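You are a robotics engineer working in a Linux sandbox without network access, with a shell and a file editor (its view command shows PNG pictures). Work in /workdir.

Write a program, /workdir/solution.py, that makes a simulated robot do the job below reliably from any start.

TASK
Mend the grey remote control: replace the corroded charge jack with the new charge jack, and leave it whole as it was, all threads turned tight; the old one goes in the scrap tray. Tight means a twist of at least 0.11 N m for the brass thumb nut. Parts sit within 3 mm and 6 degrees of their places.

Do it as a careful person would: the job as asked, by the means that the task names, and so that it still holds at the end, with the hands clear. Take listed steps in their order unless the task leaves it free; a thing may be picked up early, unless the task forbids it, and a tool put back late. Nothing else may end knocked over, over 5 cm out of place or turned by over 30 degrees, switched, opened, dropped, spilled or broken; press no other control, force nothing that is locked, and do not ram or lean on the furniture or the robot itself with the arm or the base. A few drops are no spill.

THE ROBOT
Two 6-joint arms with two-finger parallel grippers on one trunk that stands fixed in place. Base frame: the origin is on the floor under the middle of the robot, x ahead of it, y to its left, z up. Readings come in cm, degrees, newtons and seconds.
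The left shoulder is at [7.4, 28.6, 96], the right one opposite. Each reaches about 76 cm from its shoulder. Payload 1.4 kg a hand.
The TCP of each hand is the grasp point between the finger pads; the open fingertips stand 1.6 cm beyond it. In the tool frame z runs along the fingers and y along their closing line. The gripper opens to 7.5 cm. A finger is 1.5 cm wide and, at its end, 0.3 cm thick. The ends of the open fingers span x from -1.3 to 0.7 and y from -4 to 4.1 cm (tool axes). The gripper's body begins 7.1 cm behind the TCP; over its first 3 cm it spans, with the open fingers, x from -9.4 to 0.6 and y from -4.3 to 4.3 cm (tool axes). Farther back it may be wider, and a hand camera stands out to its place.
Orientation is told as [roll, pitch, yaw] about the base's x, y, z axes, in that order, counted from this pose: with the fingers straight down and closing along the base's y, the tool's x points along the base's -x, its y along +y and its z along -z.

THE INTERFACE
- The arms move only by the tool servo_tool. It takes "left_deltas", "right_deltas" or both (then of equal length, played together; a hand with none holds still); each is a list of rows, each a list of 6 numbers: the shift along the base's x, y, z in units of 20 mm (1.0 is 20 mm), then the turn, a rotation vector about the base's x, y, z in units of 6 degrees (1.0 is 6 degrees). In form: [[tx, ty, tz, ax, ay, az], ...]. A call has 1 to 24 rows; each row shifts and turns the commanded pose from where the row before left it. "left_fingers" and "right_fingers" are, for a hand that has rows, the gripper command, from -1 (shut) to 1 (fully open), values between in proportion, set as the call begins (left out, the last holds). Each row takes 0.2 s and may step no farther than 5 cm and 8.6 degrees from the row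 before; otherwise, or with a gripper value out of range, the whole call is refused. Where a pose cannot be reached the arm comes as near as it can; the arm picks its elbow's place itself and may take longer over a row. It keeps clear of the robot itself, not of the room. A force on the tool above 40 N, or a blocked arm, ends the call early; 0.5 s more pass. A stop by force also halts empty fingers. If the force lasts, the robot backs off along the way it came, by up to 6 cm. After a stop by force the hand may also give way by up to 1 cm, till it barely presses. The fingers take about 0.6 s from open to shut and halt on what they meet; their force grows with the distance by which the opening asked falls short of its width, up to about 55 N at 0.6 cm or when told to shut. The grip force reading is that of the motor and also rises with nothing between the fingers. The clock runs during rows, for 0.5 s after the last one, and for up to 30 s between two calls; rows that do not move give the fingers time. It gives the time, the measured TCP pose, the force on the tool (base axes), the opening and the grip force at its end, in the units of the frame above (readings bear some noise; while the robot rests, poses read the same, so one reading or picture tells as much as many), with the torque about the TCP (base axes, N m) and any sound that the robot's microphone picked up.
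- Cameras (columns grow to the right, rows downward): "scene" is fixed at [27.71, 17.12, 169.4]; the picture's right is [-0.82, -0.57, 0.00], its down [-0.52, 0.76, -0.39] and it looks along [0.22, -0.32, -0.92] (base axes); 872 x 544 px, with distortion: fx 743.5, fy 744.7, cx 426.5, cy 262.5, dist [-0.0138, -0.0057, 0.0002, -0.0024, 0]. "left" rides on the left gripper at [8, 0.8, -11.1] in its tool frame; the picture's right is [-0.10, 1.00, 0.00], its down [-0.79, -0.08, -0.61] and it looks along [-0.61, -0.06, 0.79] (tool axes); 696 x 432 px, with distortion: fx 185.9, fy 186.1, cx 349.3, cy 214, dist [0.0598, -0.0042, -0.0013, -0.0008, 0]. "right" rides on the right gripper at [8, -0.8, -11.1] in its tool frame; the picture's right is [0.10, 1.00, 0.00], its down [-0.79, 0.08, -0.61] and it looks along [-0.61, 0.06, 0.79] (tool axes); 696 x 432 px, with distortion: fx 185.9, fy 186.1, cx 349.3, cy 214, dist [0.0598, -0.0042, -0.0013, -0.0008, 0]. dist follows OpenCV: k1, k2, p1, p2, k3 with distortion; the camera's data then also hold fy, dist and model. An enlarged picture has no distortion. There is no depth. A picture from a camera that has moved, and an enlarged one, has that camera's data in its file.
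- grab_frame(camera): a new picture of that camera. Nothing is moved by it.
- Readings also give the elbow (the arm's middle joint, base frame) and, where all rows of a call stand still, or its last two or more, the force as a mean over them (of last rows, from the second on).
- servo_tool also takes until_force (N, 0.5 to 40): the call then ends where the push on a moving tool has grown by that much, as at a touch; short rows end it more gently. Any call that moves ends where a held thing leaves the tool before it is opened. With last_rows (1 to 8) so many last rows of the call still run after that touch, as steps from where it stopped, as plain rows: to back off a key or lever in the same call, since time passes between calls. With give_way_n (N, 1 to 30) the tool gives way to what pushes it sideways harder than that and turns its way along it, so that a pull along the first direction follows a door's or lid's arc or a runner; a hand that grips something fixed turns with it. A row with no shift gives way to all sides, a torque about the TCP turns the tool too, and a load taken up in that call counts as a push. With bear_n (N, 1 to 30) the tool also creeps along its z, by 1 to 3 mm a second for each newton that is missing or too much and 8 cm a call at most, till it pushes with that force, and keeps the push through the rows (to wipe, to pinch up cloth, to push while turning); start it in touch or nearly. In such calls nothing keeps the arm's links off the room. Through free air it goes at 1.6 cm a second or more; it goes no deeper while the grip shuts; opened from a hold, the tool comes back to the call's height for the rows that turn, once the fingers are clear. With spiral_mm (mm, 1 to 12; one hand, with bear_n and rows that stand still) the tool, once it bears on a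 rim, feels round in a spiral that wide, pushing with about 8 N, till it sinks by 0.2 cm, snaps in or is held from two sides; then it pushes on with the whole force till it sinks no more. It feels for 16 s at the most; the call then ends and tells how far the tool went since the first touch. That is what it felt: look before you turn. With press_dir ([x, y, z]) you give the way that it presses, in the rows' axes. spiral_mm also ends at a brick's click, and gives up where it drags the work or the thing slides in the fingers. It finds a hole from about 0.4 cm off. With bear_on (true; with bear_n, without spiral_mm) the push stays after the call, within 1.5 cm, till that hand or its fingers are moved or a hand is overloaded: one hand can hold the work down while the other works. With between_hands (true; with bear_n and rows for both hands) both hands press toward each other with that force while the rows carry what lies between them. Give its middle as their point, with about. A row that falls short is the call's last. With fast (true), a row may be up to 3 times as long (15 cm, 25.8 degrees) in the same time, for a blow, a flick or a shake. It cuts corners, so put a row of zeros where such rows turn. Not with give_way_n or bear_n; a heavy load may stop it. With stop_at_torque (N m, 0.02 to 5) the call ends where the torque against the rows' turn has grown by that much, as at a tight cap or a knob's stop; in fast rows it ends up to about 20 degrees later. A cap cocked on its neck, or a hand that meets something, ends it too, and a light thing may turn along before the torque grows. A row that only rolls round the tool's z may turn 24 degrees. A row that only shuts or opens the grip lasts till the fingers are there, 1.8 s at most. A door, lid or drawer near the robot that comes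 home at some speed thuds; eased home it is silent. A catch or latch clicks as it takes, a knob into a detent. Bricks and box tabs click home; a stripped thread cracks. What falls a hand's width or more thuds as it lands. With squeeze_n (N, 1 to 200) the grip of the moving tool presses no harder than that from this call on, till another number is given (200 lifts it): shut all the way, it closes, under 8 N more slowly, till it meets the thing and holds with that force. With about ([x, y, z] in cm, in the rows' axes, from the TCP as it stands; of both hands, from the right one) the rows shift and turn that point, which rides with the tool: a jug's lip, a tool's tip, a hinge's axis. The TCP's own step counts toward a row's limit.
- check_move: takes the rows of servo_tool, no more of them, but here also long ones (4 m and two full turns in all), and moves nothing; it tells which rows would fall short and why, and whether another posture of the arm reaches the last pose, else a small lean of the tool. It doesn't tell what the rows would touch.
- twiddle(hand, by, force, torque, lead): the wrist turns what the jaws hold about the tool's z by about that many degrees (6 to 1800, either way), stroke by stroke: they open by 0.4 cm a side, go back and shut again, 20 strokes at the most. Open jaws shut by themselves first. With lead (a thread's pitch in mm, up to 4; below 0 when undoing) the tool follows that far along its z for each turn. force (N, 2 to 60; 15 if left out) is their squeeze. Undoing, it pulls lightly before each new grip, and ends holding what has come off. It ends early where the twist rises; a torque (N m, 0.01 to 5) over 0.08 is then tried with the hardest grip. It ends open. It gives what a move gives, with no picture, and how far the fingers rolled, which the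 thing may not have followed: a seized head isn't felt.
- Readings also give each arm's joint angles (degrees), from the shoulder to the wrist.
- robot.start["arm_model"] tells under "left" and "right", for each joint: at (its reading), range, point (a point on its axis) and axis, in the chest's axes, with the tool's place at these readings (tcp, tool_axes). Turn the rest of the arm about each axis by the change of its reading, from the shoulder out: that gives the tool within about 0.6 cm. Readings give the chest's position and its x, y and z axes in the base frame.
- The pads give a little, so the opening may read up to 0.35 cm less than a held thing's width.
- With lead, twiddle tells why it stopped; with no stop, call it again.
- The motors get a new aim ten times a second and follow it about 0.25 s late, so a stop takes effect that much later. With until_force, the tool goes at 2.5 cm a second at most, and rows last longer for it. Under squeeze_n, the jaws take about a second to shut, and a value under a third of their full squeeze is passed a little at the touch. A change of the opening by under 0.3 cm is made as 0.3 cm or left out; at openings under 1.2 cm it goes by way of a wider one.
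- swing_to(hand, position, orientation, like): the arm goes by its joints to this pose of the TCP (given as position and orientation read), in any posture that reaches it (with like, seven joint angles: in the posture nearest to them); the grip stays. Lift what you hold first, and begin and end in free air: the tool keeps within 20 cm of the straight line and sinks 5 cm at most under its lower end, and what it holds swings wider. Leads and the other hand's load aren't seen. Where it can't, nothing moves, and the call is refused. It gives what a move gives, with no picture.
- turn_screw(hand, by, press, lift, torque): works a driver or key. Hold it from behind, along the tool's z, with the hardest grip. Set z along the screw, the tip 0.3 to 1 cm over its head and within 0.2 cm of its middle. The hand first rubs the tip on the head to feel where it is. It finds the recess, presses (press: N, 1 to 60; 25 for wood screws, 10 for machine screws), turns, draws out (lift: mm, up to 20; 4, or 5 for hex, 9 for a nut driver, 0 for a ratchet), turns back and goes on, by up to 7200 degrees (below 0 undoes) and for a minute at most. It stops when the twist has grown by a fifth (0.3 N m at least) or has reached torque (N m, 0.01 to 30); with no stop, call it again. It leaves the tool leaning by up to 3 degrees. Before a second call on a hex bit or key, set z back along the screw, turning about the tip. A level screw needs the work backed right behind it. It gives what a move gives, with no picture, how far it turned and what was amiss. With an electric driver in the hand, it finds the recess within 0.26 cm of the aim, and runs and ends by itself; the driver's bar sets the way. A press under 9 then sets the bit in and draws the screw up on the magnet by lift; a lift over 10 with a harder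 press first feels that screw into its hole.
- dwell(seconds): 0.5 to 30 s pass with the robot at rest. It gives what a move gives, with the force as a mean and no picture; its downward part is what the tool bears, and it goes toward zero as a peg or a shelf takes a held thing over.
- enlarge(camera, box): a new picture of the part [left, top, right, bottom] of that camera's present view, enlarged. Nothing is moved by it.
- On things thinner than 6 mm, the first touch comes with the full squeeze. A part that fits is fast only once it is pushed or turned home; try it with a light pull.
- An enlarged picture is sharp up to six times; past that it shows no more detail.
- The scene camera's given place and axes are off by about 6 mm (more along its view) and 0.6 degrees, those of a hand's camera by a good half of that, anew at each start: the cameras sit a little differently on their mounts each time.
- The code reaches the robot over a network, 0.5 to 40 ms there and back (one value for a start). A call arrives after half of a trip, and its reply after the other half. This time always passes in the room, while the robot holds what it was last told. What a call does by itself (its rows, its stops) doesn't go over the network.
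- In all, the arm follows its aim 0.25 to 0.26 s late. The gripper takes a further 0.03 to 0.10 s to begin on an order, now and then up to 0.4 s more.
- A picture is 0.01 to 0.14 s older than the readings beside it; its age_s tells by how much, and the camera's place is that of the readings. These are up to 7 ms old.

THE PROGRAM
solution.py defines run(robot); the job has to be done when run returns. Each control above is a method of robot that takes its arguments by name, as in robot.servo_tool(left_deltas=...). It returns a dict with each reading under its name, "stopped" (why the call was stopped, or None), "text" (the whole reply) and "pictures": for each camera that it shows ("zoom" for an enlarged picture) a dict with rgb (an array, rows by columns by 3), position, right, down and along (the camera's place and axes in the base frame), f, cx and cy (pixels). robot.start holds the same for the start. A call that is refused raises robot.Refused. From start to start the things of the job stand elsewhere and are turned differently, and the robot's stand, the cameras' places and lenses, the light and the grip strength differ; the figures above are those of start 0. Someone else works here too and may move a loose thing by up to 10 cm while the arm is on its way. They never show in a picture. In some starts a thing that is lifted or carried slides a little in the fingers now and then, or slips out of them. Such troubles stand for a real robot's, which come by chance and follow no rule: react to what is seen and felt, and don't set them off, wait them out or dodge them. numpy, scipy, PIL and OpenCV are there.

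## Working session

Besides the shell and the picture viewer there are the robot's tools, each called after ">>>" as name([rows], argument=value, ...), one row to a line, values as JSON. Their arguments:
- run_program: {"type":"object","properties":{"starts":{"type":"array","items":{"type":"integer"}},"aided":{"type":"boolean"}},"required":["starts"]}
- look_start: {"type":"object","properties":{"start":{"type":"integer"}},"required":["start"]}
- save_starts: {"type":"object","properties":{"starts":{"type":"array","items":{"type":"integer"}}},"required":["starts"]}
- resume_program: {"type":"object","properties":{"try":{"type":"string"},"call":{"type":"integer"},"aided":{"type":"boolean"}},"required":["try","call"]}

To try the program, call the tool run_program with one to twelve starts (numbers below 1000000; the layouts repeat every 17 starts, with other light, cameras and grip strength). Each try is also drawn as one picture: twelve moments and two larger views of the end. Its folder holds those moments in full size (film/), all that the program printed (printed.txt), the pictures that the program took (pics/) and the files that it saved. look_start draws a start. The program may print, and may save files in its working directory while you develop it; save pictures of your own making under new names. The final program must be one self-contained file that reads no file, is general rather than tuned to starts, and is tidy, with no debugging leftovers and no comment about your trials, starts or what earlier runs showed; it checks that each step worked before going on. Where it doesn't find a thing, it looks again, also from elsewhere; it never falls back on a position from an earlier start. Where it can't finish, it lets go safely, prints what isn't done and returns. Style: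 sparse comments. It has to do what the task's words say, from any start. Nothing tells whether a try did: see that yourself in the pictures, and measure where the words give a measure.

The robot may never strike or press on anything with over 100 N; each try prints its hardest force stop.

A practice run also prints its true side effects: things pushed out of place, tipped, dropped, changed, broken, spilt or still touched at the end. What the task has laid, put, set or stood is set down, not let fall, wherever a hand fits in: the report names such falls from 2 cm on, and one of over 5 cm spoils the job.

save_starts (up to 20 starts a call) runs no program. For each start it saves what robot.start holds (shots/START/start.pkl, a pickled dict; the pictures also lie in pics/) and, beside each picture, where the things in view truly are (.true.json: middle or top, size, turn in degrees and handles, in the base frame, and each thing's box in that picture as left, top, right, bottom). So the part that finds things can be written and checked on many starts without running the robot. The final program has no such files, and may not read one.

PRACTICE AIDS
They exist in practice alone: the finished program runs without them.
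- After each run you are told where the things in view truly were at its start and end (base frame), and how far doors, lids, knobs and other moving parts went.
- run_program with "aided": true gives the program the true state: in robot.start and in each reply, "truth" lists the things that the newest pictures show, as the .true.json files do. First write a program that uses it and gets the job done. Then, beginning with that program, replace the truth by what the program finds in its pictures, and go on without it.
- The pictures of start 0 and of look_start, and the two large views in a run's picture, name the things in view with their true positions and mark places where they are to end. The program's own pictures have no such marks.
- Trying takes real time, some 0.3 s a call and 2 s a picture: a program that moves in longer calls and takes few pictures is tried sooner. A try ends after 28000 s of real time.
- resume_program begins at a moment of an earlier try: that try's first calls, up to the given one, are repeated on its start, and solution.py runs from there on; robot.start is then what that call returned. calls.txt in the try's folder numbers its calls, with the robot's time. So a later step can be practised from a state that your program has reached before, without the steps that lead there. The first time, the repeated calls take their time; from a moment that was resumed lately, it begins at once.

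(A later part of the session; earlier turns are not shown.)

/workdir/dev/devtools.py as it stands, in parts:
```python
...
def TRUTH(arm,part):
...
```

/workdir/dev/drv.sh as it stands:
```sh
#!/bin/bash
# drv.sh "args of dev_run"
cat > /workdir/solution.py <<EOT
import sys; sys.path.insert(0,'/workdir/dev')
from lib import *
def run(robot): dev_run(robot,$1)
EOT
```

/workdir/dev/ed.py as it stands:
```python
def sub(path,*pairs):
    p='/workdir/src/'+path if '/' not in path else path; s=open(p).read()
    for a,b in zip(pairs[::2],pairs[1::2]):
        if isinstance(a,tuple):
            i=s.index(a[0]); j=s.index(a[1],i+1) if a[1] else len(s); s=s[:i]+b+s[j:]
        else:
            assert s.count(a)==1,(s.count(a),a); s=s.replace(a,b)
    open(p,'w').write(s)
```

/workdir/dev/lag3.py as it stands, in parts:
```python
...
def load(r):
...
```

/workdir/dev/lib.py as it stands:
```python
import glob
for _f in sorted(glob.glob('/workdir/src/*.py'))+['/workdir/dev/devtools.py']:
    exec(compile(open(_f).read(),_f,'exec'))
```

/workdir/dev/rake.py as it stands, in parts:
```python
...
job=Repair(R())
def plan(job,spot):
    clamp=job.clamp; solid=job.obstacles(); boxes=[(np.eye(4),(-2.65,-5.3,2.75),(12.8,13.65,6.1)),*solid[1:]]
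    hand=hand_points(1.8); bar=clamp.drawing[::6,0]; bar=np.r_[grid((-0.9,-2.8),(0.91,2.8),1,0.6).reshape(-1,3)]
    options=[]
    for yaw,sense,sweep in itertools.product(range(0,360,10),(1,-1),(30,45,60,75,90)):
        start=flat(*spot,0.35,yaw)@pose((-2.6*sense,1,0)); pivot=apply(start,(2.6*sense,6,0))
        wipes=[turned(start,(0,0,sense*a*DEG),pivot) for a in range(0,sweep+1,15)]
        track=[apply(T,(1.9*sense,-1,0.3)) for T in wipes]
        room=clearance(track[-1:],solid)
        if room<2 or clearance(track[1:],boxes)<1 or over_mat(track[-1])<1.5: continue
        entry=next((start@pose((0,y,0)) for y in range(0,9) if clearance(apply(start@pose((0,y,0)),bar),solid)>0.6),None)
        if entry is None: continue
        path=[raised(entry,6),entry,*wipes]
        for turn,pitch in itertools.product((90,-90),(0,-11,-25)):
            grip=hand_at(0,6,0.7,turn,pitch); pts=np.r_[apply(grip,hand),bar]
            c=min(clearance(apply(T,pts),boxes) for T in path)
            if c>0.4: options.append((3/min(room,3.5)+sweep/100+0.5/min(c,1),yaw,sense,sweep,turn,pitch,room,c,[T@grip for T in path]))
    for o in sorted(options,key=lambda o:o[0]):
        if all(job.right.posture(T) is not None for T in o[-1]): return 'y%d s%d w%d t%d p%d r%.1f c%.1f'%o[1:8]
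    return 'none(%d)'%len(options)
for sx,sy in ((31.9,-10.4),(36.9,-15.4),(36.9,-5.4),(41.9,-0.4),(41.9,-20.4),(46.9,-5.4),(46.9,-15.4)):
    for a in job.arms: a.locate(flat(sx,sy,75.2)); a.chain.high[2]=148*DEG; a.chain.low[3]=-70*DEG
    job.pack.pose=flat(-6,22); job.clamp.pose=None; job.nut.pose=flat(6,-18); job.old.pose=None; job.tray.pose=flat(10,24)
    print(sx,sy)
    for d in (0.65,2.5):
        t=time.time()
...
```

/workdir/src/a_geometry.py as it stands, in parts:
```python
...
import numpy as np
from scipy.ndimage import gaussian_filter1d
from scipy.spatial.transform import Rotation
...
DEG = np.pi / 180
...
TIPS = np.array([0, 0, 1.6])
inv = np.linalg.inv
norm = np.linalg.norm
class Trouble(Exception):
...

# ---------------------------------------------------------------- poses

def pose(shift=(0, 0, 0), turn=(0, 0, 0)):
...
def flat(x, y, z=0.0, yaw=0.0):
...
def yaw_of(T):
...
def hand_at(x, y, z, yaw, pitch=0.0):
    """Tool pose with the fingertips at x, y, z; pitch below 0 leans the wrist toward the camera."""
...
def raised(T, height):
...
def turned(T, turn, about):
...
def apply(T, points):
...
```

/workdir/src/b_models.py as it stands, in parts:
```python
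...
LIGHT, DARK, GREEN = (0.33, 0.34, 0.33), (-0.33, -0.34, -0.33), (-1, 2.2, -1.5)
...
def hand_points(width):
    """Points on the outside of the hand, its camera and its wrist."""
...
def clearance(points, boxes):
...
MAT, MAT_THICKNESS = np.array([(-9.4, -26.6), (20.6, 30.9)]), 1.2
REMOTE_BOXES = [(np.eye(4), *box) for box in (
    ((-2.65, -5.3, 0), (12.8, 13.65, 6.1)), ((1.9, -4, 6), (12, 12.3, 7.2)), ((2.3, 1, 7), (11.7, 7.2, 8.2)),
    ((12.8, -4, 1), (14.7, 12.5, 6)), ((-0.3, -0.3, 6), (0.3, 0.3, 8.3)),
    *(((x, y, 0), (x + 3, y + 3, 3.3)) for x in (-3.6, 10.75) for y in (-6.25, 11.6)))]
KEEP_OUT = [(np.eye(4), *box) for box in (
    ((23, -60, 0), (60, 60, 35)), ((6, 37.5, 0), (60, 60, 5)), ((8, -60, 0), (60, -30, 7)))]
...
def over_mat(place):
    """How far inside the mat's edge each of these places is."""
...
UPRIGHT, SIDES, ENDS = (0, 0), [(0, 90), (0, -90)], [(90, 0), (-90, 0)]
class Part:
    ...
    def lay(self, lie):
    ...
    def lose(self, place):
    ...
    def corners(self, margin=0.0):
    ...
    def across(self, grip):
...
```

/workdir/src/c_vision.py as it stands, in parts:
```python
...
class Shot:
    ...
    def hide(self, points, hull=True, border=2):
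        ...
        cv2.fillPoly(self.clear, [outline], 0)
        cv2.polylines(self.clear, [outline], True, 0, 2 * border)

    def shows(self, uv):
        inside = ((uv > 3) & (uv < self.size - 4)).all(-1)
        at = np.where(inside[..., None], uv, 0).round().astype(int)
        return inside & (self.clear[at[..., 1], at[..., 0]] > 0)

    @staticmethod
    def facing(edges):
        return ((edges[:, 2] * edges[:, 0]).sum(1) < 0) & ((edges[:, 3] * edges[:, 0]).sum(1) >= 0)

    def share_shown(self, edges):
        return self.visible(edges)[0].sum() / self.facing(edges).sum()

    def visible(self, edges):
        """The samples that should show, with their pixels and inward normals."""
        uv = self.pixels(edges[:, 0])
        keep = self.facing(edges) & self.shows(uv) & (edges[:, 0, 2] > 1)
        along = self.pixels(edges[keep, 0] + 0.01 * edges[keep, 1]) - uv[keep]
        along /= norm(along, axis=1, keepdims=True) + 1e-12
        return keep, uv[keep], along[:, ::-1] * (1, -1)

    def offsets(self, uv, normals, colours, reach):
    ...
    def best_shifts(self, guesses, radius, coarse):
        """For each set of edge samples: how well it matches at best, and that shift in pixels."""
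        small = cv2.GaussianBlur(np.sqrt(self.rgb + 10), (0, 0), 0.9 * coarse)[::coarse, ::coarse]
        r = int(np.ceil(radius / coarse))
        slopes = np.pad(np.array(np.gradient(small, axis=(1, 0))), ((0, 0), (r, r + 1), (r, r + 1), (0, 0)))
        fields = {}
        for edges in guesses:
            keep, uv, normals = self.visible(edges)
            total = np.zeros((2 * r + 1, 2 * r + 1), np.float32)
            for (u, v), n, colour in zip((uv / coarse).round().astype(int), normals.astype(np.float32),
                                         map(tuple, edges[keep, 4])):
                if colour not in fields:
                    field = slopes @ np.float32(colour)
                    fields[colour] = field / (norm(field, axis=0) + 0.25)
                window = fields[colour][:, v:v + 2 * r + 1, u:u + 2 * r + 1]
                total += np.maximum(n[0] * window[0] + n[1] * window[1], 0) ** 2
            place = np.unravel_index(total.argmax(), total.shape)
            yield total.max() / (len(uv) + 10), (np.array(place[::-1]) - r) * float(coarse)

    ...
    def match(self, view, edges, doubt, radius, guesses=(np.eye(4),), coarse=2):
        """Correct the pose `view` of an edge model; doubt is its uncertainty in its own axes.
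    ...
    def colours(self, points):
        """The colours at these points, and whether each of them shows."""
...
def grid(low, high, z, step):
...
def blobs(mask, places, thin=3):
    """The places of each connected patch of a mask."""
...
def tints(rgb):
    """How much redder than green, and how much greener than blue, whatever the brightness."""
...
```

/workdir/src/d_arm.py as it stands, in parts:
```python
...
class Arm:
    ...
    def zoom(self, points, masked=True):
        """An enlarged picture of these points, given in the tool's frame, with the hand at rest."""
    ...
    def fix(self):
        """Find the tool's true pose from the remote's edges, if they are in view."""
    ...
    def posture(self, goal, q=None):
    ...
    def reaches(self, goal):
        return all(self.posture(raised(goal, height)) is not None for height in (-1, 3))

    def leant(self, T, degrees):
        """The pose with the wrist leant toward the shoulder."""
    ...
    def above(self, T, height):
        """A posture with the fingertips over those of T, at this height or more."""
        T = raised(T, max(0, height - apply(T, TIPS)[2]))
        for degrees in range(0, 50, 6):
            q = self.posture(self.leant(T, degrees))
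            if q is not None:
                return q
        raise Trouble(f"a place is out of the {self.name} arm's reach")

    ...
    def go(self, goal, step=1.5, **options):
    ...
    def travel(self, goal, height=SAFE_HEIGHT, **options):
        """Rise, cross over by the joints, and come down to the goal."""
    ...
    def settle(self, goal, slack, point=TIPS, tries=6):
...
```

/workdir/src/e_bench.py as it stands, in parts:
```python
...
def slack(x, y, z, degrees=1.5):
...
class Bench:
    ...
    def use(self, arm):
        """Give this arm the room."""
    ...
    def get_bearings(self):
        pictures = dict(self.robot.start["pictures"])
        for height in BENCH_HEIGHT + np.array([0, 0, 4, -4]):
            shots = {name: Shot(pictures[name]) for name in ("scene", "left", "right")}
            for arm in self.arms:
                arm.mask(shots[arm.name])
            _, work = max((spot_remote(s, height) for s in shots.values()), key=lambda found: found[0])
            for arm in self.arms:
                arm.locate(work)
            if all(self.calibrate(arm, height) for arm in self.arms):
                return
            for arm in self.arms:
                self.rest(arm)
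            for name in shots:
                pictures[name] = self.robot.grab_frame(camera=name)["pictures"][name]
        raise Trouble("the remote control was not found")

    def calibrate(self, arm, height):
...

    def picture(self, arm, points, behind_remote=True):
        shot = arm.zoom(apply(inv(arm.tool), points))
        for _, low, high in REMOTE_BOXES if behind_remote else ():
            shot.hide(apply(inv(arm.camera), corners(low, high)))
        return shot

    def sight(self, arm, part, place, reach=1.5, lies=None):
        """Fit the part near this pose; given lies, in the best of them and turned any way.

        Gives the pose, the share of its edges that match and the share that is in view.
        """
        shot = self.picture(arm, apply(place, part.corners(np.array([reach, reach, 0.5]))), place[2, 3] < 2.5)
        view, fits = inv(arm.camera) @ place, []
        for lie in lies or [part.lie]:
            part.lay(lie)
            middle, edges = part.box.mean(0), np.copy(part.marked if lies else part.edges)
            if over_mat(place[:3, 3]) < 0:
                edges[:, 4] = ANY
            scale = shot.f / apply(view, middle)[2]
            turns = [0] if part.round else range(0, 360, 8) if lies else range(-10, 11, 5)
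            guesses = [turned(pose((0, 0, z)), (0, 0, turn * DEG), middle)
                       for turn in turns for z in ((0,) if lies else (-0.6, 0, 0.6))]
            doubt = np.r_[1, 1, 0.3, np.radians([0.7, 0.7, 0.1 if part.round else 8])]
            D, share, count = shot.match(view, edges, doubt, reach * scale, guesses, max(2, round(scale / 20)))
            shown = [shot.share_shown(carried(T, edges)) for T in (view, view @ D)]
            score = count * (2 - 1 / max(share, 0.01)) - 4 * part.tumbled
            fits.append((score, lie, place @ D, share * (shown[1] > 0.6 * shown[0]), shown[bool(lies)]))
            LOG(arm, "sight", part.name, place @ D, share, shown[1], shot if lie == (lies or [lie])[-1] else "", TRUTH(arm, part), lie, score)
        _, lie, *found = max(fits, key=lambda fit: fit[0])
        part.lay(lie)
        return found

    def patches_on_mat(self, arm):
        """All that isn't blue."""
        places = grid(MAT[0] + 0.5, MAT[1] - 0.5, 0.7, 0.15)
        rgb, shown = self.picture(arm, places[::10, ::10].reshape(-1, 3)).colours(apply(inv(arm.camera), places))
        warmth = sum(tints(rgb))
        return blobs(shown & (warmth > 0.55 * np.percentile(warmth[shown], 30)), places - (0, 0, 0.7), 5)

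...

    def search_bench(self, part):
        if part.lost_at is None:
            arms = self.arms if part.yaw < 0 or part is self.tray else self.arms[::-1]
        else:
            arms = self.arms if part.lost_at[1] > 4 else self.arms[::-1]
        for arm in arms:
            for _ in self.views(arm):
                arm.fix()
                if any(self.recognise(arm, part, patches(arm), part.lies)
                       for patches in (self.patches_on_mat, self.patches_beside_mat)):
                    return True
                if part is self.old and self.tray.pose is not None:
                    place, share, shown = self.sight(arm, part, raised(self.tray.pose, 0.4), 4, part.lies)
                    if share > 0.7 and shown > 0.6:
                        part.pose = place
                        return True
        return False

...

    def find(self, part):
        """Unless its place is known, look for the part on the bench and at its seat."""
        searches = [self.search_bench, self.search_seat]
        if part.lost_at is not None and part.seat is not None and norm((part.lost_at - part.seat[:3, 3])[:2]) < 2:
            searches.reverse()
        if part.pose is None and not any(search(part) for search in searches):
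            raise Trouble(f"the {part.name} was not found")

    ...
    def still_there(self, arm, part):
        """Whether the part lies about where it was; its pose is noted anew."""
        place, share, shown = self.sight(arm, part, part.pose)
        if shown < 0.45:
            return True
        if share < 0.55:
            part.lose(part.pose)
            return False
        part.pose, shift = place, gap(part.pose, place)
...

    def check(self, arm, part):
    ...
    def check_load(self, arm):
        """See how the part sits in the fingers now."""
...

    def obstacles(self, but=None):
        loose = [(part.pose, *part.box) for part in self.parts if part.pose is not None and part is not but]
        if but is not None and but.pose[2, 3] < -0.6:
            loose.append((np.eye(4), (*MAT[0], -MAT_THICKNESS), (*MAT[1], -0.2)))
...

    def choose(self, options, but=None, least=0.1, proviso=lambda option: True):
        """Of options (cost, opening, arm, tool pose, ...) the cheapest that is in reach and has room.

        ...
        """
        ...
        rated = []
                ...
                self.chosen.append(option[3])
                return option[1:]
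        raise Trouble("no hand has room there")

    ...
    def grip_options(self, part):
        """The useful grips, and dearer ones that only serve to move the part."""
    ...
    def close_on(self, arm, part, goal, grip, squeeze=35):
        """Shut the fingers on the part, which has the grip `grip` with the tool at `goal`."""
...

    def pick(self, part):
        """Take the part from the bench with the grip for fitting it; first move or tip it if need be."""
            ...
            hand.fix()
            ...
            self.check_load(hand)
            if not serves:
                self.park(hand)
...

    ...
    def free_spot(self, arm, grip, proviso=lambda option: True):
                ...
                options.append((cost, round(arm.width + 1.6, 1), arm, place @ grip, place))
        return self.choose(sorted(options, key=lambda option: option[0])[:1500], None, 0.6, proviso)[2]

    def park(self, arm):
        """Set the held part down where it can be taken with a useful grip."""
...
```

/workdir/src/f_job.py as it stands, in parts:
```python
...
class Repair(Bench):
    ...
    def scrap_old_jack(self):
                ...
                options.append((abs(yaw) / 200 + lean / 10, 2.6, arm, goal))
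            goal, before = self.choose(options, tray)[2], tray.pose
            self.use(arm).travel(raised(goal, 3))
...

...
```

```bash
cd /workdir && python - <<'E'
import sys; sys.path.insert(0,'dev')
from ed import sub
sub('/workdir/dev/rake.py',('def plan','for sx,sy'),'''def plan(job,spot):
    clamp=job.clamp; solid=job.obstacles(clamp); hollow=[(np.eye(4),(-2.65,-5.3,2.75),(12.8,13.65,6.1)),*solid[1:]]
    hand=hand_points(1.8); bar=np.r_[grid((-0.9,-2.8),(0.91,2.8),1,0.6).reshape(-1,3)]
    options=[]; job.chosen=[]
    for yaw,sense,radius,sweep in itertools.product(range(0,360,10),(1,-1),(5,8),(30,45,60,75)):
        start=flat(*spot,0.35,yaw)@pose((-2.5*sense,1.2,0)); pivot=apply(start,(2.5*sense,radius-1.2,0))
        wipes=[turned(start,(0,0,sense*a*DEG),pivot) for a in range(0,sweep+1,15)]
        track=[apply(T,(1.9*sense,-1.2,3)) for T in wipes]
        room=clearance(track[-1:],solid)
        if room<max(0,clearance(track[:1],solid)+1.5) or clearance(np.array(track[1:])-(0,0,2.7),hollow)<0.8 or over_mat(track[-1])<1.5: continue
        entry=next((start@pose((0,y,0)) for y in range(0,9) if clearance(apply(start@pose((0,y,0)),bar),solid)>0.6),None)
        if entry is None: continue
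        path=[raised(entry,6),entry,*wipes]
        for turn,pitch in itertools.product((90,-90),(0,-11,-25)):
            grip=hand_at(0,6.2,0.7,turn,pitch); pts=np.r_[apply(grip,hand),bar]
            c=clearance(np.concatenate([apply(T,pts) for T in path]),hollow)
            if c>0.35: 
              for arm in job.arms: options.append((6/min(room+1,4)+sweep/100+0.5/min(c,1),arm.name[0],yaw,sense*radius,sweep,turn,pitch,room,c,arm,grip,[T@grip for T in path]))
    for o in sorted(options,key=lambda o:o[0]):
        if o[-3].reaches(clamp.pose@o[-2]) and all(o[-3].posture(T) is not None for T in o[-1]): return '%s y%d s%d w%d t%d p%d r%.1f c%.1f'%o[1:9]
    return 'none(%d)'%len(options)
''','job.clamp.pose=None','job.clamp.pose=flat(-4,-19)','(0.65,2.5)','(-0.5,0.65,2.2)')
E
python dev/rake.py
```

```text
31.9 -10.4
   -0.5 ['none(0)', 'none(0)', 'none(0)', 'none(0)', 'none(0)', 'r y20 s8 w30 t90 p-11 r2.4 c1.4', 'none(0)', 'r y150 s-8 w30 t-90 p-11 r2.9 c1.2'] 15.4
   0.65 ['none(0)', 'none(0)', 'none(0)', 'none(0)', 'none(0)', 'r y20 s8 w45 t90 p-11 r2.5 c0.6', 'none(0)', 'r y150 s-8 w45 t-90 p-11 r3.5 c0.7'] 16.4
   2.2 ['none(0)', 'none(0)', 'none(0)', 'none(0)', 'none(0)', 'l y20 s8 w45 t-90 p-25 r1.4 c0.5', 'none(0)', 'none(4)'] 14.1
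36.9 -15.4
   -0.5 ['none(0)', 'r y60 s-8 w30 t90 p-11 r2.9 c1.4', 'r y130 s8 w30 t-90 p-11 r3.3 c1.0', 'none(0)', 'none(0)', 'r y20 s8 w30 t90 p0 r2.4 c1.4', 'none(0)', 'r y150 s-8 w30 t-90 p-11 r2.9 c1.2'] 15.7
   0.65 ['none(0)', 'r y60 s-8 w45 t90 p-11 r3.3 c0.6', 'r y60 s-8 w45 t90 p-11 r3.6 c0.6', 'none(0)', 'none(0)', 'r y20 s8 w45 t90 p0 r2.5 c0.6', 'none(0)', 'r y150 s-8 w45 t-90 p-11 r3.5 c0.7'] 16.7
   2.2 ['none(0)', 'none(2)', 'none(0)', 'none(0)', 'none(0)', 'none(2)', 'none(0)', 'r y160 s-8 w45 t-90 p-25 r1.4 c0.5'] 14.1
36.9 -5.4
   -0.5 ['none(0)', 'r y60 s-8 w30 t90 p-11 r2.9 c1.4', 'r y60 s-8 w30 t90 p-11 r2.9 c1.2', 'none(0)', 'none(0)', 'l y20 s8 w30 t-90 p-25 r2.4 c1.4', 'none(0)', 'r y150 s-8 w30 t-90 p-11 r2.9 c1.2'] 16.1
   0.65 ['none(0)', 'r y60 s-8 w45 t90 p-11 r3.3 c0.6', 'r y80 s-8 w60 t90 p-11 r3.9 c1.0', 'none(0)', 'none(0)', 'l y20 s8 w45 t-90 p-25 r2.5 c0.6', 'none(0)', 'r y150 s-8 w45 t-90 p-11 r3.5 c0.7'] 16.4
   2.2 ['none(0)', 'none(0)', 'none(0)', 'none(0)', 'none(0)', 'l y20 s8 w45 t-90 p-25 r1.4 c0.5', 'none(0)', 'none(4)'] 14.3
41.9 -0.4
   -0.5 ['none(0)', 'r y50 s-8 w30 t90 p0 r3.3 c1.3', 'r y60 s-8 w30 t90 p0 r2.9 c1.2', 'none(0)', 'none(0)', 'l y20 s8 w30 t-90 p-25 r2.4 c1.4', 'none(0)', 'r y210 s8 w30 t90 p-11 r2.9 c1.4'] 15.5
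   0.65 ['none(0)', 'r y60 s-8 w45 t90 p0 r3.3 c1.0', 'r y70 s-8 w45 t90 p0 r2.9 c1.3', 'none(0)', 'none(0)', 'l y20 s8 w45 t-90 p-25 r2.5 c0.6', 'none(0)', 'r y200 s8 w60 t90 p0 r4.0 c0.5'] 16.8
   2.2 ['none(0)', 'l y60 s-8 w30 t-90 p-25 r0.2 c0.4', 'r y80 s-8 w75 t90 p0 r4.4 c0.5', 'none(0)', 'none(0)', 'l y20 s8 w45 t-90 p-25 r1.4 c0.5', 'none(0)', 'none(4)'] 14.3
41.9 -20.4
   -0.5 ['none(0)', 'r y50 s-8 w30 t90 p0 r3.3 c1.3', 'r y130 s8 w30 t-90 p-11 r3.3 c1.0', 'none(0)', 'none(0)', 'r y20 s8 w30 t90 p0 r2.4 c1.4', 'none(0)', 'r y150 s-8 w30 t-90 p-11 r2.9 c1.2'] 15.8
   0.65 ['none(0)', 'r y60 s-8 w45 t90 p0 r3.3 c1.0', 'r y70 s-8 w45 t-90 p-11 r2.9 c1.2', 'none(0)', 'none(0)', 'r y20 s8 w45 t90 p0 r2.5 c0.6', 'none(0)', 'r y150 s-8 w45 t-90 p-11 r3.5 c0.7'] 16.8
   2.2 ['none(0)', 'r y90 s8 w75 t-90 p-11 r2.8 c0.4', 'r y90 s-8 w75 t-90 p-11 r2.8 c0.4', 'none(0)', 'none(0)', 'none(2)', 'none(0)', 'r y160 s-8 w45 t-90 p-25 r1.4 c0.5'] 14.2
46.9 -5.4
   -0.5 ['none(0)', 'r y50 s-8 w30 t90 p0 r3.3 c1.3', 'r y130 s8 w30 t-90 p-11 r3.3 c1.0', 'none(0)', 'none(0)', 'none(88)', 'none(0)', 'r y150 s-8 w30 t-90 p-11 r2.9 c1.2'] 16.1
   0.65 ['none(0)', 'r y60 s-8 w45 t90 p0 r3.3 c1.0', 'r y70 s-8 w45 t90 p0 r2.9 c1.3', 'none(0)', 'none(0)', 'none(46)', 'none(0)', 'r y150 s-8 w45 t-90 p-11 r3.5 c0.7'] 16.8
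   2.2 ['none(0)', 'r y90 s8 w75 t-90 p-11 r2.8 c0.4', 'r y90 s-8 w60 t-90 p-11 r1.3 c0.4', 'none(0)', 'none(0)', 'none(2)', 'none(0)', 'none(4)'] 14.1
46.9 -15.4
   -0.5 ['none(0)', 'r y50 s-8 w30 t90 p0 r3.3 c1.3', 'r y130 s8 w30 t-90 p-11 r3.3 c1.0', 'none(0)', 'none(0)', 'none(88)', 'none(0)', 'r y150 s-8 w30 t-90 p-11 r2.9 c1.2'] 16.2
   0.65 ['none(0)', 'r y60 s-8 w45 t-90 p-25 r3.3 c1.0', 'r y120 s8 w45 t-90 p-25 r3.4 c1.1', 'none(0)', 'none(0)', 'none(46)', 'none(0)', 'r y150 s-8 w45 t-90 p-11 r3.5 c0.7'] 17.2
   2.2 ['none(0)', 'r y100 s8 w60 t-90 p-25 r2.4 c1.3', 'r y80 s-8 w60 t-90 p-25 r2.4 c1.3', 'none(0)', 'none(0)', 'none(2)', 'none(0)', 'r y160 s-8 w45 t-90 p-25 r1.4 c0.5'] 14.2
```

```bash
cd /workdir && cat > /tmp/q.py <<'E'
import pickle,glob,numpy as np,re
np.set_printoptions(precision=0,suppress=True,linewidth=200)
for f in sorted(glob.glob('/workdir/runs/04[169]*/data.pkl')):
    F=open(f,'rb'); Q=[]
    while True:
        try: Q.append(pickle.load(F)['q'])
        except Exception: break
    Q=np.degrees(Q); print(f.split('/')[3],Q.min(0),Q.max(0))
s=pickle.load(open('/workdir/shots/100/start.pkl','rb')); print(s['arm_model']['left']['range'])
E
python /tmp/q.py; grep -h "STOP" runs/04[6-9]*/log.txt | grep -v "held thing" | cut -c1-260 | head -20; grep -h "" runs/049*/printed.txt | cut -c1-900
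```

```text
041_start10 [ -14.  -10.   28.   22.   61. -103.] [ 47.  69. 118.  77. 100.  99.]
041_start11 [ -15.  -10.   33.    5.   63. -100.] [ 48.  64. 122.  83. 128. 111.]
041_start12 [-14. -18.  34.  25.  62. -99.] [ 50.  71. 124.  79. 103. 101.]
041_start15 [-14. -14.  46.  52.  84. -33.] [ 52.  51. 119.  76. 100. 105.]
041_start3 [-13. -12.  36.  61.  84. -33.] [ 20.  51. 118.  83.  92.  20.]
041_start4 [-17.  -9.  31.  44.  77. -99.] [ 47.  59. 116.  82. 102. 101.]
041_start6 [-15. -12.  83.   8.  52. -99.] [ 52.  44. 151.  72.  99. 104.]
041_start7 [ -19.   -9.   22.   13.   63. -101.] [ 51.  76. 120.  79. 102.  88.]
041_start8 [ -15.  -13.   17.   20.   65. -104.] [ 43.  72. 119.  79. 102.  96.]
041_start9 [-14.  -9.  52.  57.  82. -38.] [ 27.  42. 117.  82.  92.  22.]
046_start1 [ -16.  -18.   72.   11.   65. -101.] [ 57.  32. 147.  71. 102. 113.]
046_start13 [ -19.  -20.   37.    7.   66. -104.] [ 58.  55. 136.  80. 103. 100.]
046_start14 [ -15.  -13.   33.   22.   60. -103.] [ 45.  56. 122.  83. 100. 102.]
046_start15 [ -14.  -14.   45.   10.   66. -104.] [ 49.  51. 135.  83. 104.  94.]
046_start16 [ -19.  -15.   36.   29.   63. -102.] [ 40.  67. 121.  79. 100. 103.]
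046_start2 [ -14.   -9.   78.  -14.   63. -100.] [ 53.  45. 140.  69. 100. 104.]
046_start21 [ -16.   -9.   30.   23.   64. -103.] [ 41.  68. 116.  81. 112. 108.]
046_start24 [ -18.  -15.   27.   14.   64. -105.] [ 50.  75. 119.  71. 103.  88.]
046_start25 [ -16.  -21.   30.   20.   60. -104.] [ 50.  74. 122.  80. 103.  95.]
046_start3 [ -19.   -9.   31.   29.   64. -102.] [ 41.  58. 118.  82. 101. 102.]
046_start5 [ -13.  -11.   40.   25.   63. -101.] [ 53.  67. 118.  80. 128.  93.]
046_start9 [ -14.   -9.   48.   43.   78. -100.] [ 40.  50. 116.  81. 100. 104.]
049_start15 [ -15.  -14.   43.  -80.   58. -114.] [ 67.  67. 163.  83. 130. 101.]
049_start18 [ -17.  -25.   70.  -74.   51. -110.] [ 51.  60. 164.  86. 137. 113.]
049_start2 [ -35.   -8.   34.  -76.   29. -108.] [ 62.  71. 165.  73. 124. 107.]
049_start20 [ -17.  -14.   32.  -87.   65. -101.] [ 53.  58. 170.  81. 147. 114.]
049_start27 [ -28.  -11.   18.  -67.   50. -107.] [ 48.  72. 162.  81. 141. 113.]
049_start28 [ -46.  -15.   34.  -23.   29. -113.] [ 47.  64. 143.  81. 128. 110.]
049_start5 [ -19.  -11.   33.  -77.   54. -114.] [ 52.  68. 160.  80. 127.  93.]
049_start9 [ -15.   -8.   33.  -84.   33. -116.] [ 45.  57. 169.  84. 114. 105.]
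[[-148.0, 173.0], [-88.0, 118.0], [0.0, 0.0], [2.0, 175.0], [-88.0, 88.0], [2.0, 178.0], [-118.0, 118.0]]
332 l STOP stopped in row 4 (left hand): the force on the tool passed its limit at 40 N (the readings are from after the stop); the commanded pose is now the measured one [-1.20 -0.30 4.80] 2.81 
240 l STOP left hand out of reach, approached as far as the arm can [1.20 -0.70 1.30] 2.88 
245 l STOP left hand out of reach, approached as far as the arm can [-0.30 -0.60 2.30] 2.88 
250 l STOP left hand out of reach, approached as far as the arm can [-1.60 4.30 1.20] 2.88 
255 l STOP left hand out of reach, approached as far as the arm can [-0.50 2.10 0.60] 2.88 
234 l STOP stopped in row 4 (right hand): the force on the tool passed its limit at 40 N (the readings are from after the stop); the commanded pose is now the measured one [-0.50 -1.60 5.00] 1.36 pop
232 l STOP stopped in row 4 (right hand): the force on the tool passed its limit at 40 N (the readings are from after the stop); the commanded pose is now the measured one [0.00 -0.20 1.10] 1.41 pop
257 l STOP stopped in row 3 (right hand): the force on the tool passed its limit at 40 N (the readings are from after the stop); the commanded pose is now the measured one [0.50 -0.30 1.80] 1.37 pop
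9 l STOP left hand out of reach, approached as far as the arm can [0.80 -0.70 2.10] 7.51 
546 r STOP right hand out of reach, approached as far as the arm can [0.50 -0.20 1.80] 1.71 
611 r STOP right hand out of reach, approached as far as the arm can [0.00 0.80 2.20] 0.92 
479 r STOP right hand out of reach, approached as far as the arm can [-0.10 -0.40 4.00] 1.70 
547 r STOP right hand out of reach, approached as far as the arm can [0.40 2.50 -3.90] 1.63 
582 r STOP right hand out of reach, approached as far as the arm can [0.10 1.90 -3.50] 2.41 
609 r STOP right hand out of reach, approached as far as the arm can [1.20 1.20 -3.50] 1.64 
231 l STOP stopped in row 3 (right hand): the force on the tool passed its limit at 40 N (the readings are from after the stop); the commanded pose is now the measured one [0.10 -0.50 0.20] 1.40 pop
0@0 1@22 2@127 3@152 4@194 drop@243 [263 the right arm stopped: stopped in row 6 (right hand): the held thing l] 5@312 [331 the fingers missed the new jack] [346 the new jack has moved] [396 the new jack has moved] [499 the new jack has moved] GAVE UP T(-4.00 28.57 -0.05 y-167 t180) drop@499 6@514 T(0.00 8.37 4.90 y-0 t0) drop@557 7@575 T(0.00 -0.13 6.33 y-0 t0) drop@642 8@657 T(0.00 -0.03 7.30 y55 t0)
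0@0 1@22 2@128 3@151 4@197 drop@243 [277 a place is out of the left arm's reach] 5@302 T(-0.10 12.27 3.30 y-0 t0) drop@375 6@391 T(0.00 8.27 4.90 y-0 t0) drop@456 7@474 [548 the right arm stopped: right hand out of reach, approached as far as t] [613 the right arm stopped: right hand out of reach, approached as far as t] T(0.06 -0.13 6.33 y-1 t0) drop@684 8@699 [745 the right arm stopped: stopped in row 14 (right hand): the held thing ] T(0.00 -0.03 7.30 y-21 t180)
0@0 1@24 2@133 3@155 4@197 drop@239 5@280 T(-0.10 12.27 3.30 y-0 t0) drop@381 6@398 T(0.10 8.37 5.00 y-0 t2) drop@440 7@458 [481 the right arm stopped: right hand out of reach, approached as far as t] [549 the right arm stopped: right hand out of reach, approached as far as t] [584 the right arm stopped: right hand out of reach, approached as far as t] T(0.00 -0.03 6.33 y-0 t0) drop@683 [698 the right arm stopped: stopped in row 5 (right hand): the held thing l] 8@721 [733 the thumb nut has moved] T(-0.03 -0.04 7.30 y123 t180)
0@0 1@25 2@133 3@158 4@199 drop@239 5@257 T(-0.10 12.27 3.30 y1 t0) drop@330 6@345 T(0.00 8.37 4.90 y-0 t0) drop@583 7@602 [608 no hand has room there] [610 no hand has room there] [612 no hand has room there] [614 no hand has room there] GAVE UP T(1.54 -16.76 -0.09 y-18 t171) drop@614 [618 the thumb nut has moved] [698 the thumb nut was not found] [774 the thumb nut was not found] [850 the thumb nut was not found] GAVE UP 8@850 [927 the thumb nut was not found] [964 the thumb nut has moved] [1040 the thumb nut was not found] [1116 the thumb nut was not found] GAVE UP T(4.20 -15.23 0.00 y36 t0)
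0@0 1@22 2@133 3@156 4@198 drop@248 5@293 T(0.00 12.27 3.30 y-0 t0) drop@378 6@396 T(0.00 8.27 4.90 y-0 t0) drop@443 7@462 T(-0.10 -0.13 6.33 y-0 t0) drop@527 8@541 T(0.00 0.07 7.30 y-147 t0)
0@0 1@24 2@134 3@157 4@199 drop@237 5@276 T(0.00 12.27 3.30 y-0 t0) drop@376 6@392 T(0.00 8.37 4.90 y-0 t1) drop@430 7@449 T(0.06 0.07 6.33 y-1 t0) drop@542 8@561 T(-0.03 -0.14 7.30 y-108 t180)
0@0 1@26 2@149 3@175 4@221 drop@261 [265 the new jack has moved] [348 the new jack was not found] [422 no hand has room there] [424 no hand has room there] GAVE UP 5@424 [424 no hand has room there] [426 no hand has room there] [428 no hand has room there] [430 no hand has room there] GAVE UP T(-2.30 2.57 -0.05 y-54 t0) drop@430 6@451 [514 the left arm stopped: stopped in row 7 (left hand): the held thing lef] T(0.00 8.27 4.90 y-0 t1) drop@560 7@580 [611 the right arm stopped: right hand out of reach, approached as far as t] [614 a place is out of the right arm's reach] [617 a place is out of the right arm's reach] [620 a place is out of the right arm's reach] GAVE UP T(-4.47 -21.24 -0.00 y19 t0) drop@620 [621 a place is out of the right arm's reach] [624 a place is out of the right arm's reach] [627 a place is out of the right arm's reach] [630 a place is out of the right arm's reach] G
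0@0 1@22 2@137 3@159 4@200 drop@251 [263 the fingers missed the new jack] [341 the new jack has moved] [413 no hand has room there] [415 no hand has room there] GAVE UP 5@415 [415 no hand has room there] [417 no hand has room there] [419 no hand has room there] [421 no hand has room there] GAVE UP T(-2.00 2.17 -0.05 y2 t0) drop@421 6@438 [519 the battery pack was not found] [596 the battery pack was not found] [675 the battery pack was not found] [754 the battery pack was not found] GAVE UP T(-2.70 23.17 1.30 y-19 t15) drop@754 7@769 T(0.00 -0.13 6.33 y-0 t0) drop@848 8@863 T(0.00 -0.03 7.30 y47 t180)
```

```bash
cd /workdir && cp -r src dev/src_050 && python - <<'E'
import sys; sys.path.insert(0,'dev')
from ed import sub
sub('a_geometry.py','import gaussian_filter1d','import gaussian_filter1d, median_filter')
sub('b_models.py','''KEEP_OUT = [''','''RAISED_CASE = np.eye(4), (-2.65, -5.3, 2.75), (12.8, 13.65, 6.1)  # it stands on four blocks
OPEN_SIDES = [(flat(-2.65, 4.2), 7), (flat(5.1, 13.65, 0, -90), 5.3), (flat(5.1, -5.3, 0, 90), 5.3)]
KEEP_OUT = [''')
sub('c_vision.py','''                    field = slopes @ np.float32(colour)
''','''                    field = slopes @ np.float32(colour if any(colour) else LIGHT)
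''','''                total += np.maximum(n[0] * window[0] + n[1] * window[1], 0) ** 2
''','''                total += np.maximum(n[0] * window[0] + n[1] * window[1], 0 if any(colour) else -0.8) ** 2
''')
sub('d_arm.py','''        return all(self.posture(raised(goal, height)) is not None for height in (-1, 3))
''','''        """Whether the arm gets there without folding up on itself."""
        postures = (self.posture(raised(goal, height)) for height in (-1, 3))
        return all(q is not None and q[2] < 150 * DEG and q[3] > -70 * DEG for q in postures)
''','''        for degrees in range(0, 50, 6):
            q = self.posture(self.leant(T, degrees))
''','''        for share, degrees in itertools.product((0, 0.2, 0.5), (*range(0, 50, 6), -12, -24, -36)):
            q = self.posture(self.leant(turned(T, (0, 0, -share * yaw_of(T) * DEG), apply(T, TIPS)), degrees))
''')
sub('e_bench.py','''            if all(self.calibrate(arm, height) for arm in self.arms):
                return
''','''            if all(self.calibrate(arm, height) for arm in self.arms):
                self.find(self.tray)
                self.find(self.new)
                return
''',
('''            turns = [0] if part.round else range(0, 360, 8)''','''            D, share, count = shot.match(view, edges, doubt, reach'''),
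'''            turns = [0] if part.round else range(0, 360, 8) if lies else range(-10, 11, 5)
            vague = part.tumbled and not part.long  # its size tells too little of its distance
            guesses = [turned(pose((0, 0, z)), (0, 0, turn * DEG), middle)
                       for turn in turns for z in ((0,) if lies or vague else (-0.6, 0, 0.6))]
            doubt = np.r_[1, 1, 0.06 if vague else 0.3, np.radians([0.7, 0.7, 0.1 if part.round else 8])]
''',
('''    def patches_on_mat''','''    def search_bench'''),
'''    def survey(self, arm, places):
        """The colours at these places, and whether each is clear of all that is known."""
        shot = self.picture(arm, places[::10, ::10].reshape(-1, 3), REMOTE_BOXES + self.loose_things())
        return shot.colours(apply(inv(arm.camera), places))

    def patches_on_mat(self, arm):
        """All that isn't blue."""
        places = grid(MAT[0] + 0.5, MAT[1] - 0.5, 0.7, 0.15)
        rgb, shown = self.survey(arm, places)
        warmth = sum(tints(rgb))
        return blobs(shown & (warmth > 0.55 * np.percentile(warmth[shown], 30)), places - (0, 0, 0.7), 5)

    def patches_beside_mat(self, arm):
        """All that stands out from the bare bench."""
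        places = grid(MAT[0] - (4, 8), MAT[1] + 3, -0.5, 0.15)
        rgb, shown = self.survey(arm, places)
        shown &= (over_mat(places) < 0) & (sum(tints(rgb)) > -0.1)
        looks = np.dstack([*tints(rgb), np.log(rgb.mean(-1) + 8) / 4])
        odd = norm(looks - np.median(looks[shown], axis=0), axis=-1) > 0.16
        return blobs(shown & odd, places + (0, 0, 0.5 - MAT_THICKNESS), 5)

    def recognise(self, arm, part, patches, lies):
        """Note the part's pose if it is one of these patches."""
        for patch in patches:
            middle, sides, _ = cv2.minAreaRect(patch[:, :2].astype(np.float32))
            part.lay(UPRIGHT)
            if clearance([(*middle, 0.7)], self.obstacles()) > 0 and all(
                    0.4 * size < side < size + 3 for size, side in zip(part.size, sorted(sides))):
                guess = flat(*middle, patch[0, 2]) @ pose(-part.box.mean(0) * (1, 1, 0))
                place, share, shown = self.sight(arm, part, guess, 1 + part.size[1] / 2, lies)
                if share > (0.62 if over_mat(middle) > 0 else 0.72) and shown > 0.6:
                    part.pose = place
                    return True
        return False

''',
('''    def picture(self''','''    def sight'''),
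'''    @staticmethod
    def picture(arm, points, hidden):
        shot = arm.zoom(apply(inv(arm.tool), points))
        for place, low, high in hidden:
            shot.hide(apply(inv(arm.camera) @ place, corners(low, high)))
        return shot

''',
'''        shot = self.picture(arm, apply(place, part.corners(np.array([reach, reach, 0.5]))), place[2, 3] < 2.5)
''','''        around = apply(place, part.corners(np.array([reach, reach, 0.5])))
        shot = self.picture(arm, around, REMOTE_BOXES if place[2, 3] < 2.5 else [])
''',
'''    def find(self, part):
        """Unless its place is known, look for the part on the bench and at its seat."""
''','''    def search_under_case(self, part):
        """Look along each open side for something that breaks the shade, and sweep it out."""
        for side, half in OPEN_SIDES if not part.long else ():
            arm, view = self.choose([(abs(yaw) / 30 + pitch / 15, 7.5, arm, side @ hand_at(-3.5, 0, 8, yaw, pitch))
                                     for arm in self.arms for yaw in range(-80, 81, 20) for pitch in (-25, -11)])
            self.use(arm).travel(view, opening=7.5)
            arm.fix()
            places = apply(side, grid((-2, -half), (2.5, half), 0.6, 0.15))
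            shot = self.picture(arm, places.reshape(-1, 3), [RAISED_CASE, *REMOTE_BOXES[1:], *self.loose_things()])
            rgb, shown = shot.colours(apply(inv(arm.camera), places))
            logs = np.log(rgb + 8)
            odd = cv2.GaussianBlur(norm(logs - median_filter(logs, (45, 1, 1), mode="nearest"), axis=-1) * shown, (0, 0), 3)
            LOG(arm, "under", float(odd.max()), places.reshape(-1, 3)[odd.argmax()], shot, TRUTH(arm, part))
            if odd.max() > 0.55:
                self.sweep_out(part, places.reshape(-1, 3)[odd.argmax()])
                if self.search_bench(part):
                    return True
        return False

    def find(self, part):
        """Unless its place is known, look for the part on the bench, at its seat and under the case."""
''',
'''for search in searches):''','''for search in (*searches, self.search_under_case)):''',
'''        if share < 0.55:
            part.lose(part.pose)
''','''        if share < (0.42 if part.tumbled else 0.55):
            part.lose(part.pose)
''',
'''    def obstacles(self, but=None):
        loose = [(part.pose, *part.box) for part in self.parts if part.pose is not None and part is not but]
''','''    def loose_things(self, but=None):
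        return [(part.pose, *part.box) for part in self.parts if part.pose is not None and part is not but]

    def obstacles(self, but=None):
        loose = self.loose_things(but)
''',
'''        raise Trouble("no hand has room there")''','''        raise NoRoom("no hand has room there")''',
('''    def pick(self, part):''','''            if not serves:'''),
'''    def grasp(self, hand, part, rolled, grip):
        """Lift the part off the bench, coming in the pose `rolled` to get the grip `grip`."""
        self.use(hand).travel(raised(part.pose @ rolled, part.size[2] + 1.5), opening=part.across(grip) + 1.4)
        hand.fix()
        for height in (part.size[2] - 0.3, 0):
            self.check(hand, part)
            hand.go(raised(part.pose @ rolled, height), 0.5)
            hand.settle(raised(part.pose @ rolled, height), slack(0.2, 0.2, 0.3 if height else 0.12, 2.5))
        self.check(hand, part)
        hand.settle(part.pose @ rolled, slack(0.12, 0.12, 0.1, 2.5))
        self.close_on(hand, part, part.pose @ rolled, grip)
        hand.go(raised(hand.tool, 1.5), 0.5)
        self.check_load(hand)

    def sweeps(self, spot):
        """The ways to put the clamp in behind this spot and swing it outward, as options to choose from."""
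        solid = self.obstacles(self.clamp)
        hollow, hand = [RAISED_CASE, *solid[1:]], hand_points(1.8)
        bar = grid((-0.9, -2.8), (1, 2.8), 1, 0.6).reshape(-1, 3)
        for yaw, sense, degrees in itertools.product(range(0, 360, 10), (1, -1), (30, 45, 60, 75)):
            start = flat(*spot[:2], 0.35, yaw) @ pose((-2.6 * sense, 1.2, 0))
            pivot = apply(start, (2.6 * sense, 6.8, 0))
            swing = [turned(start, (0, 0, sense * turn * DEG), pivot) for turn in range(0, degrees + 1, 15)]
            track = np.array([apply(T, (1.9 * sense, -1.2, 0.3)) for T in swing])
            room = min(clearance(track[-1:], solid), over_mat(track[-1]), 3)
            entries = [start @ pose((0, y, 0)) for y in range(9)] if room > 1 and clearance(track, hollow) > 0.8 else []
            entry = next((T for T in entries if clearance(apply(T, bar), solid) > 0.6), None)
            for turn, pitch in itertools.product((90, -90), (0, -11, -25)) if entry is not None else ():
                path, grip = [raised(entry, 7), entry, *swing], hand_at(0, 6.2, 0.7, turn, pitch)
                free = clearance(np.concatenate([apply(T, np.r_[apply(grip, hand), bar]) for T in path]), hollow)
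                for arm in self.arms if free > 0.35 else ():
                    yield 6 / (room + 1) + degrees / 100 + 0.5 / min(free, 1), 3.2, arm, self.clamp.pose @ grip, grip, path

    def sweep_out(self, part, spot):
        """Get a small part away from the case, with the clamp for a wiper."""
        clamp = self.clamp
        self.find(clamp)
        if part.long or clamp.tumbled or clamp.pose[2, 3] > 1:
            raise Trouble(f"the {part.name} lies where no hand gets at it")
        part.lose(pose(spot))
        in_reach = lambda option: all(option[2].posture(T @ option[4]) is not None for T in option[5])
        arm, _, grip, path = self.choose([*self.sweeps(spot)], clamp, proviso=in_reach)
        self.grasp(arm, clamp, grip, grip)
        arm.travel(path[0] @ inv(arm.held))
        arm.fix()
        for T in path[1:]:
            arm.go(T @ inv(arm.held), 0.5)
            arm.settle(T @ inv(arm.held), slack(0.3, 0.3, 0.25, 3), arm.held[:3, 3], 2)
            LOG(arm, "sweep", T, arm.tool @ arm.held, TRUTH(arm, clamp), TRUTH(arm, part), arm.zoom(corners((-12, -8, 0), (10, 8, 3))))
        arm.go(path[-1] @ pose((0, 2, 0.3)) @ inv(arm.held), 0.5)
        self.park(arm)

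    def pick(self, part):
        """Take the part from the bench with the grip for fitting it; first move or tip it if need be."""
        for _ in range(7):
            self.find(part)
            try:
                hand, _, rolled, grip, serves = self.choose([*self.grip_options(part)], part)
            except NoRoom:
                self.sweep_out(part, part.pose[:3, 3])
                continue
            self.grasp(hand, part, rolled, grip)
''',
'''                return option[1:]''','''                return option[2:]''',
'''None, 0.6, proviso)[2]''','''None, 0.6, proviso)[1]''')
sub('f_job.py','self.choose(options, tray)[2]','self.choose(options, tray)[1]')
sub('a_geometry.py','''# ---------------------------------------------------------------- poses''','''class NoRoom(Trouble):
    pass


# ---------------------------------------------------------------- poses''')
E
grep -n "picture(" src/*.py
```

```text
src/e_bench.py:83:    def picture(arm, points, hidden):
src/e_bench.py:95:        shot = self.picture(arm, around, REMOTE_BOXES if place[2, 3] < 2.5 else [])
src/e_bench.py:119:        shot = self.picture(arm, places[::10, ::10].reshape(-1, 3), REMOTE_BOXES + self.loose_things())
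src/e_bench.py:187:            shot = self.picture(arm, places.reshape(-1, 3), [RAISED_CASE, *REMOTE_BOXES[1:], *self.loose_things()])
```

```bash
cd /workdir && dev/drv.sh "'049_start9/job263.pkl',attempts=3,stop=5"
```

```text
(no output)
```

>>> resume_program(try="049_start9", call=263, aided=true)

```text
start 9: the program ran to its end; ended at 596 s after 130 calls; force stops 0; side effects: none; picture: runs/061_start9/film.png
truly, at the start (base frame, cm): yellow battery pack middle [41.9, 8.0, 81.5], turned -90.0 degrees; red pack clamp middle [41.9, 1.7, 82.4], turned -90.0 degrees; new charge jack middle [36.9, 10.7, 75.9], turned -84.0 degrees; brass thumb nut middle [41.9, -0.4, 83.2], turned -90.0 degrees; scrap tray top [44.9, 26.5, 75.6], turned 45.0 degrees; grey remote control middle [47.9, 3.8, 79.4], turned -90.0 degrees; scrap tray middle [44.9, 26.5, 76.1], turned 45.0 degrees; repair board middle [47.5, 1.8, 76.2], turned -90.0 degrees
truly, at the end (base frame, cm): yellow battery pack middle [34.7, 23.7, 76.6], turned -89.0 degrees; red pack clamp middle [37.7, -17.5, 76.1], turned -90.0 degrees; new charge jack middle [39.8, 1.9, 75.9], turned -88.0 degrees; brass thumb nut middle [45.6, -15.6, 75.9], turned -67.0 degrees; corroded charge jack middle [44.6, 25.8, 76.3], turned -90.0 degrees; scrap tray top [44.9, 26.6, 75.6], turned 45.0 degrees; scrap tray middle [44.9, 26.6, 76.1], turned 45.0 degrees; grey remote control middle [47.8, 3.9, 79.4], turned -90.0 degrees; red tape gun middle [67.3, 40.9, 76.9], turned 2.0 degrees; repair board middle [47.5, 1.9, 76.2], turned -90.0 degrees; brown carton right bottom flap middle [55.2, 59.5, 74.4], turned to -0.0 degrees (shut 90.0, open 0.0); brown carton back bottom flap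 middle [54.8, 62.5, 75.1], turned to 0.0 degrees (shut 90.0, open 0.0); brown carton right wall middle [63.0, 59.5, 74.4], turned to 2.0 degrees (shut 90.0, open 0.0); brown carton back wall middle [63.0, 62.5, 75.1], turned to 178.0 degrees (shut 90.0, open 0.0); orange t-shirt middle [65.8, -42.6, 77.7], its own corners (two of the hem, then the upper outer ends) [[67.8, -48.1, 74.3], [64.1, -42.7, 74.1], [67.5, -33.3, 74.1], [70.7, -40.5, 74.1]], the middle of its top edge [67.5, -38.7, 79.3], 17% lying open; brown carton right top flap middle [70.7, 59.5, 74.4], turned to -0.0 degrees (shut 90.0, open 0.0)
truly, parts that move: brown carton right bottom flap turns from 90 (shut) to 0 (open) degrees: -0 at the start, -0 to -0 on the way, -0 at the end; brown carton right wall turns from 90 (shut) to 0 (open) degrees: 2 at the start, 2 to 2 on the way, 2 at the end; brown carton back bottom flap turns from 90 (shut) to 0 (open) degrees: 0 at the start, 0 to 0 on the way, 0 at the end; brown carton back wall turns from 90 (shut) to 0 (open) degrees: 178 at the start, 178 to 178 on the way, 178 at the end; brown carton right top flap turns from 90 (shut) to 0 (open) degrees: -0 at the start, -0 to -0 on the way, -0 at the end
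5@264 [327 the new jack has moved] [329 no hand has room there] [393 the new jack has moved] GAVE UP real 114s
```

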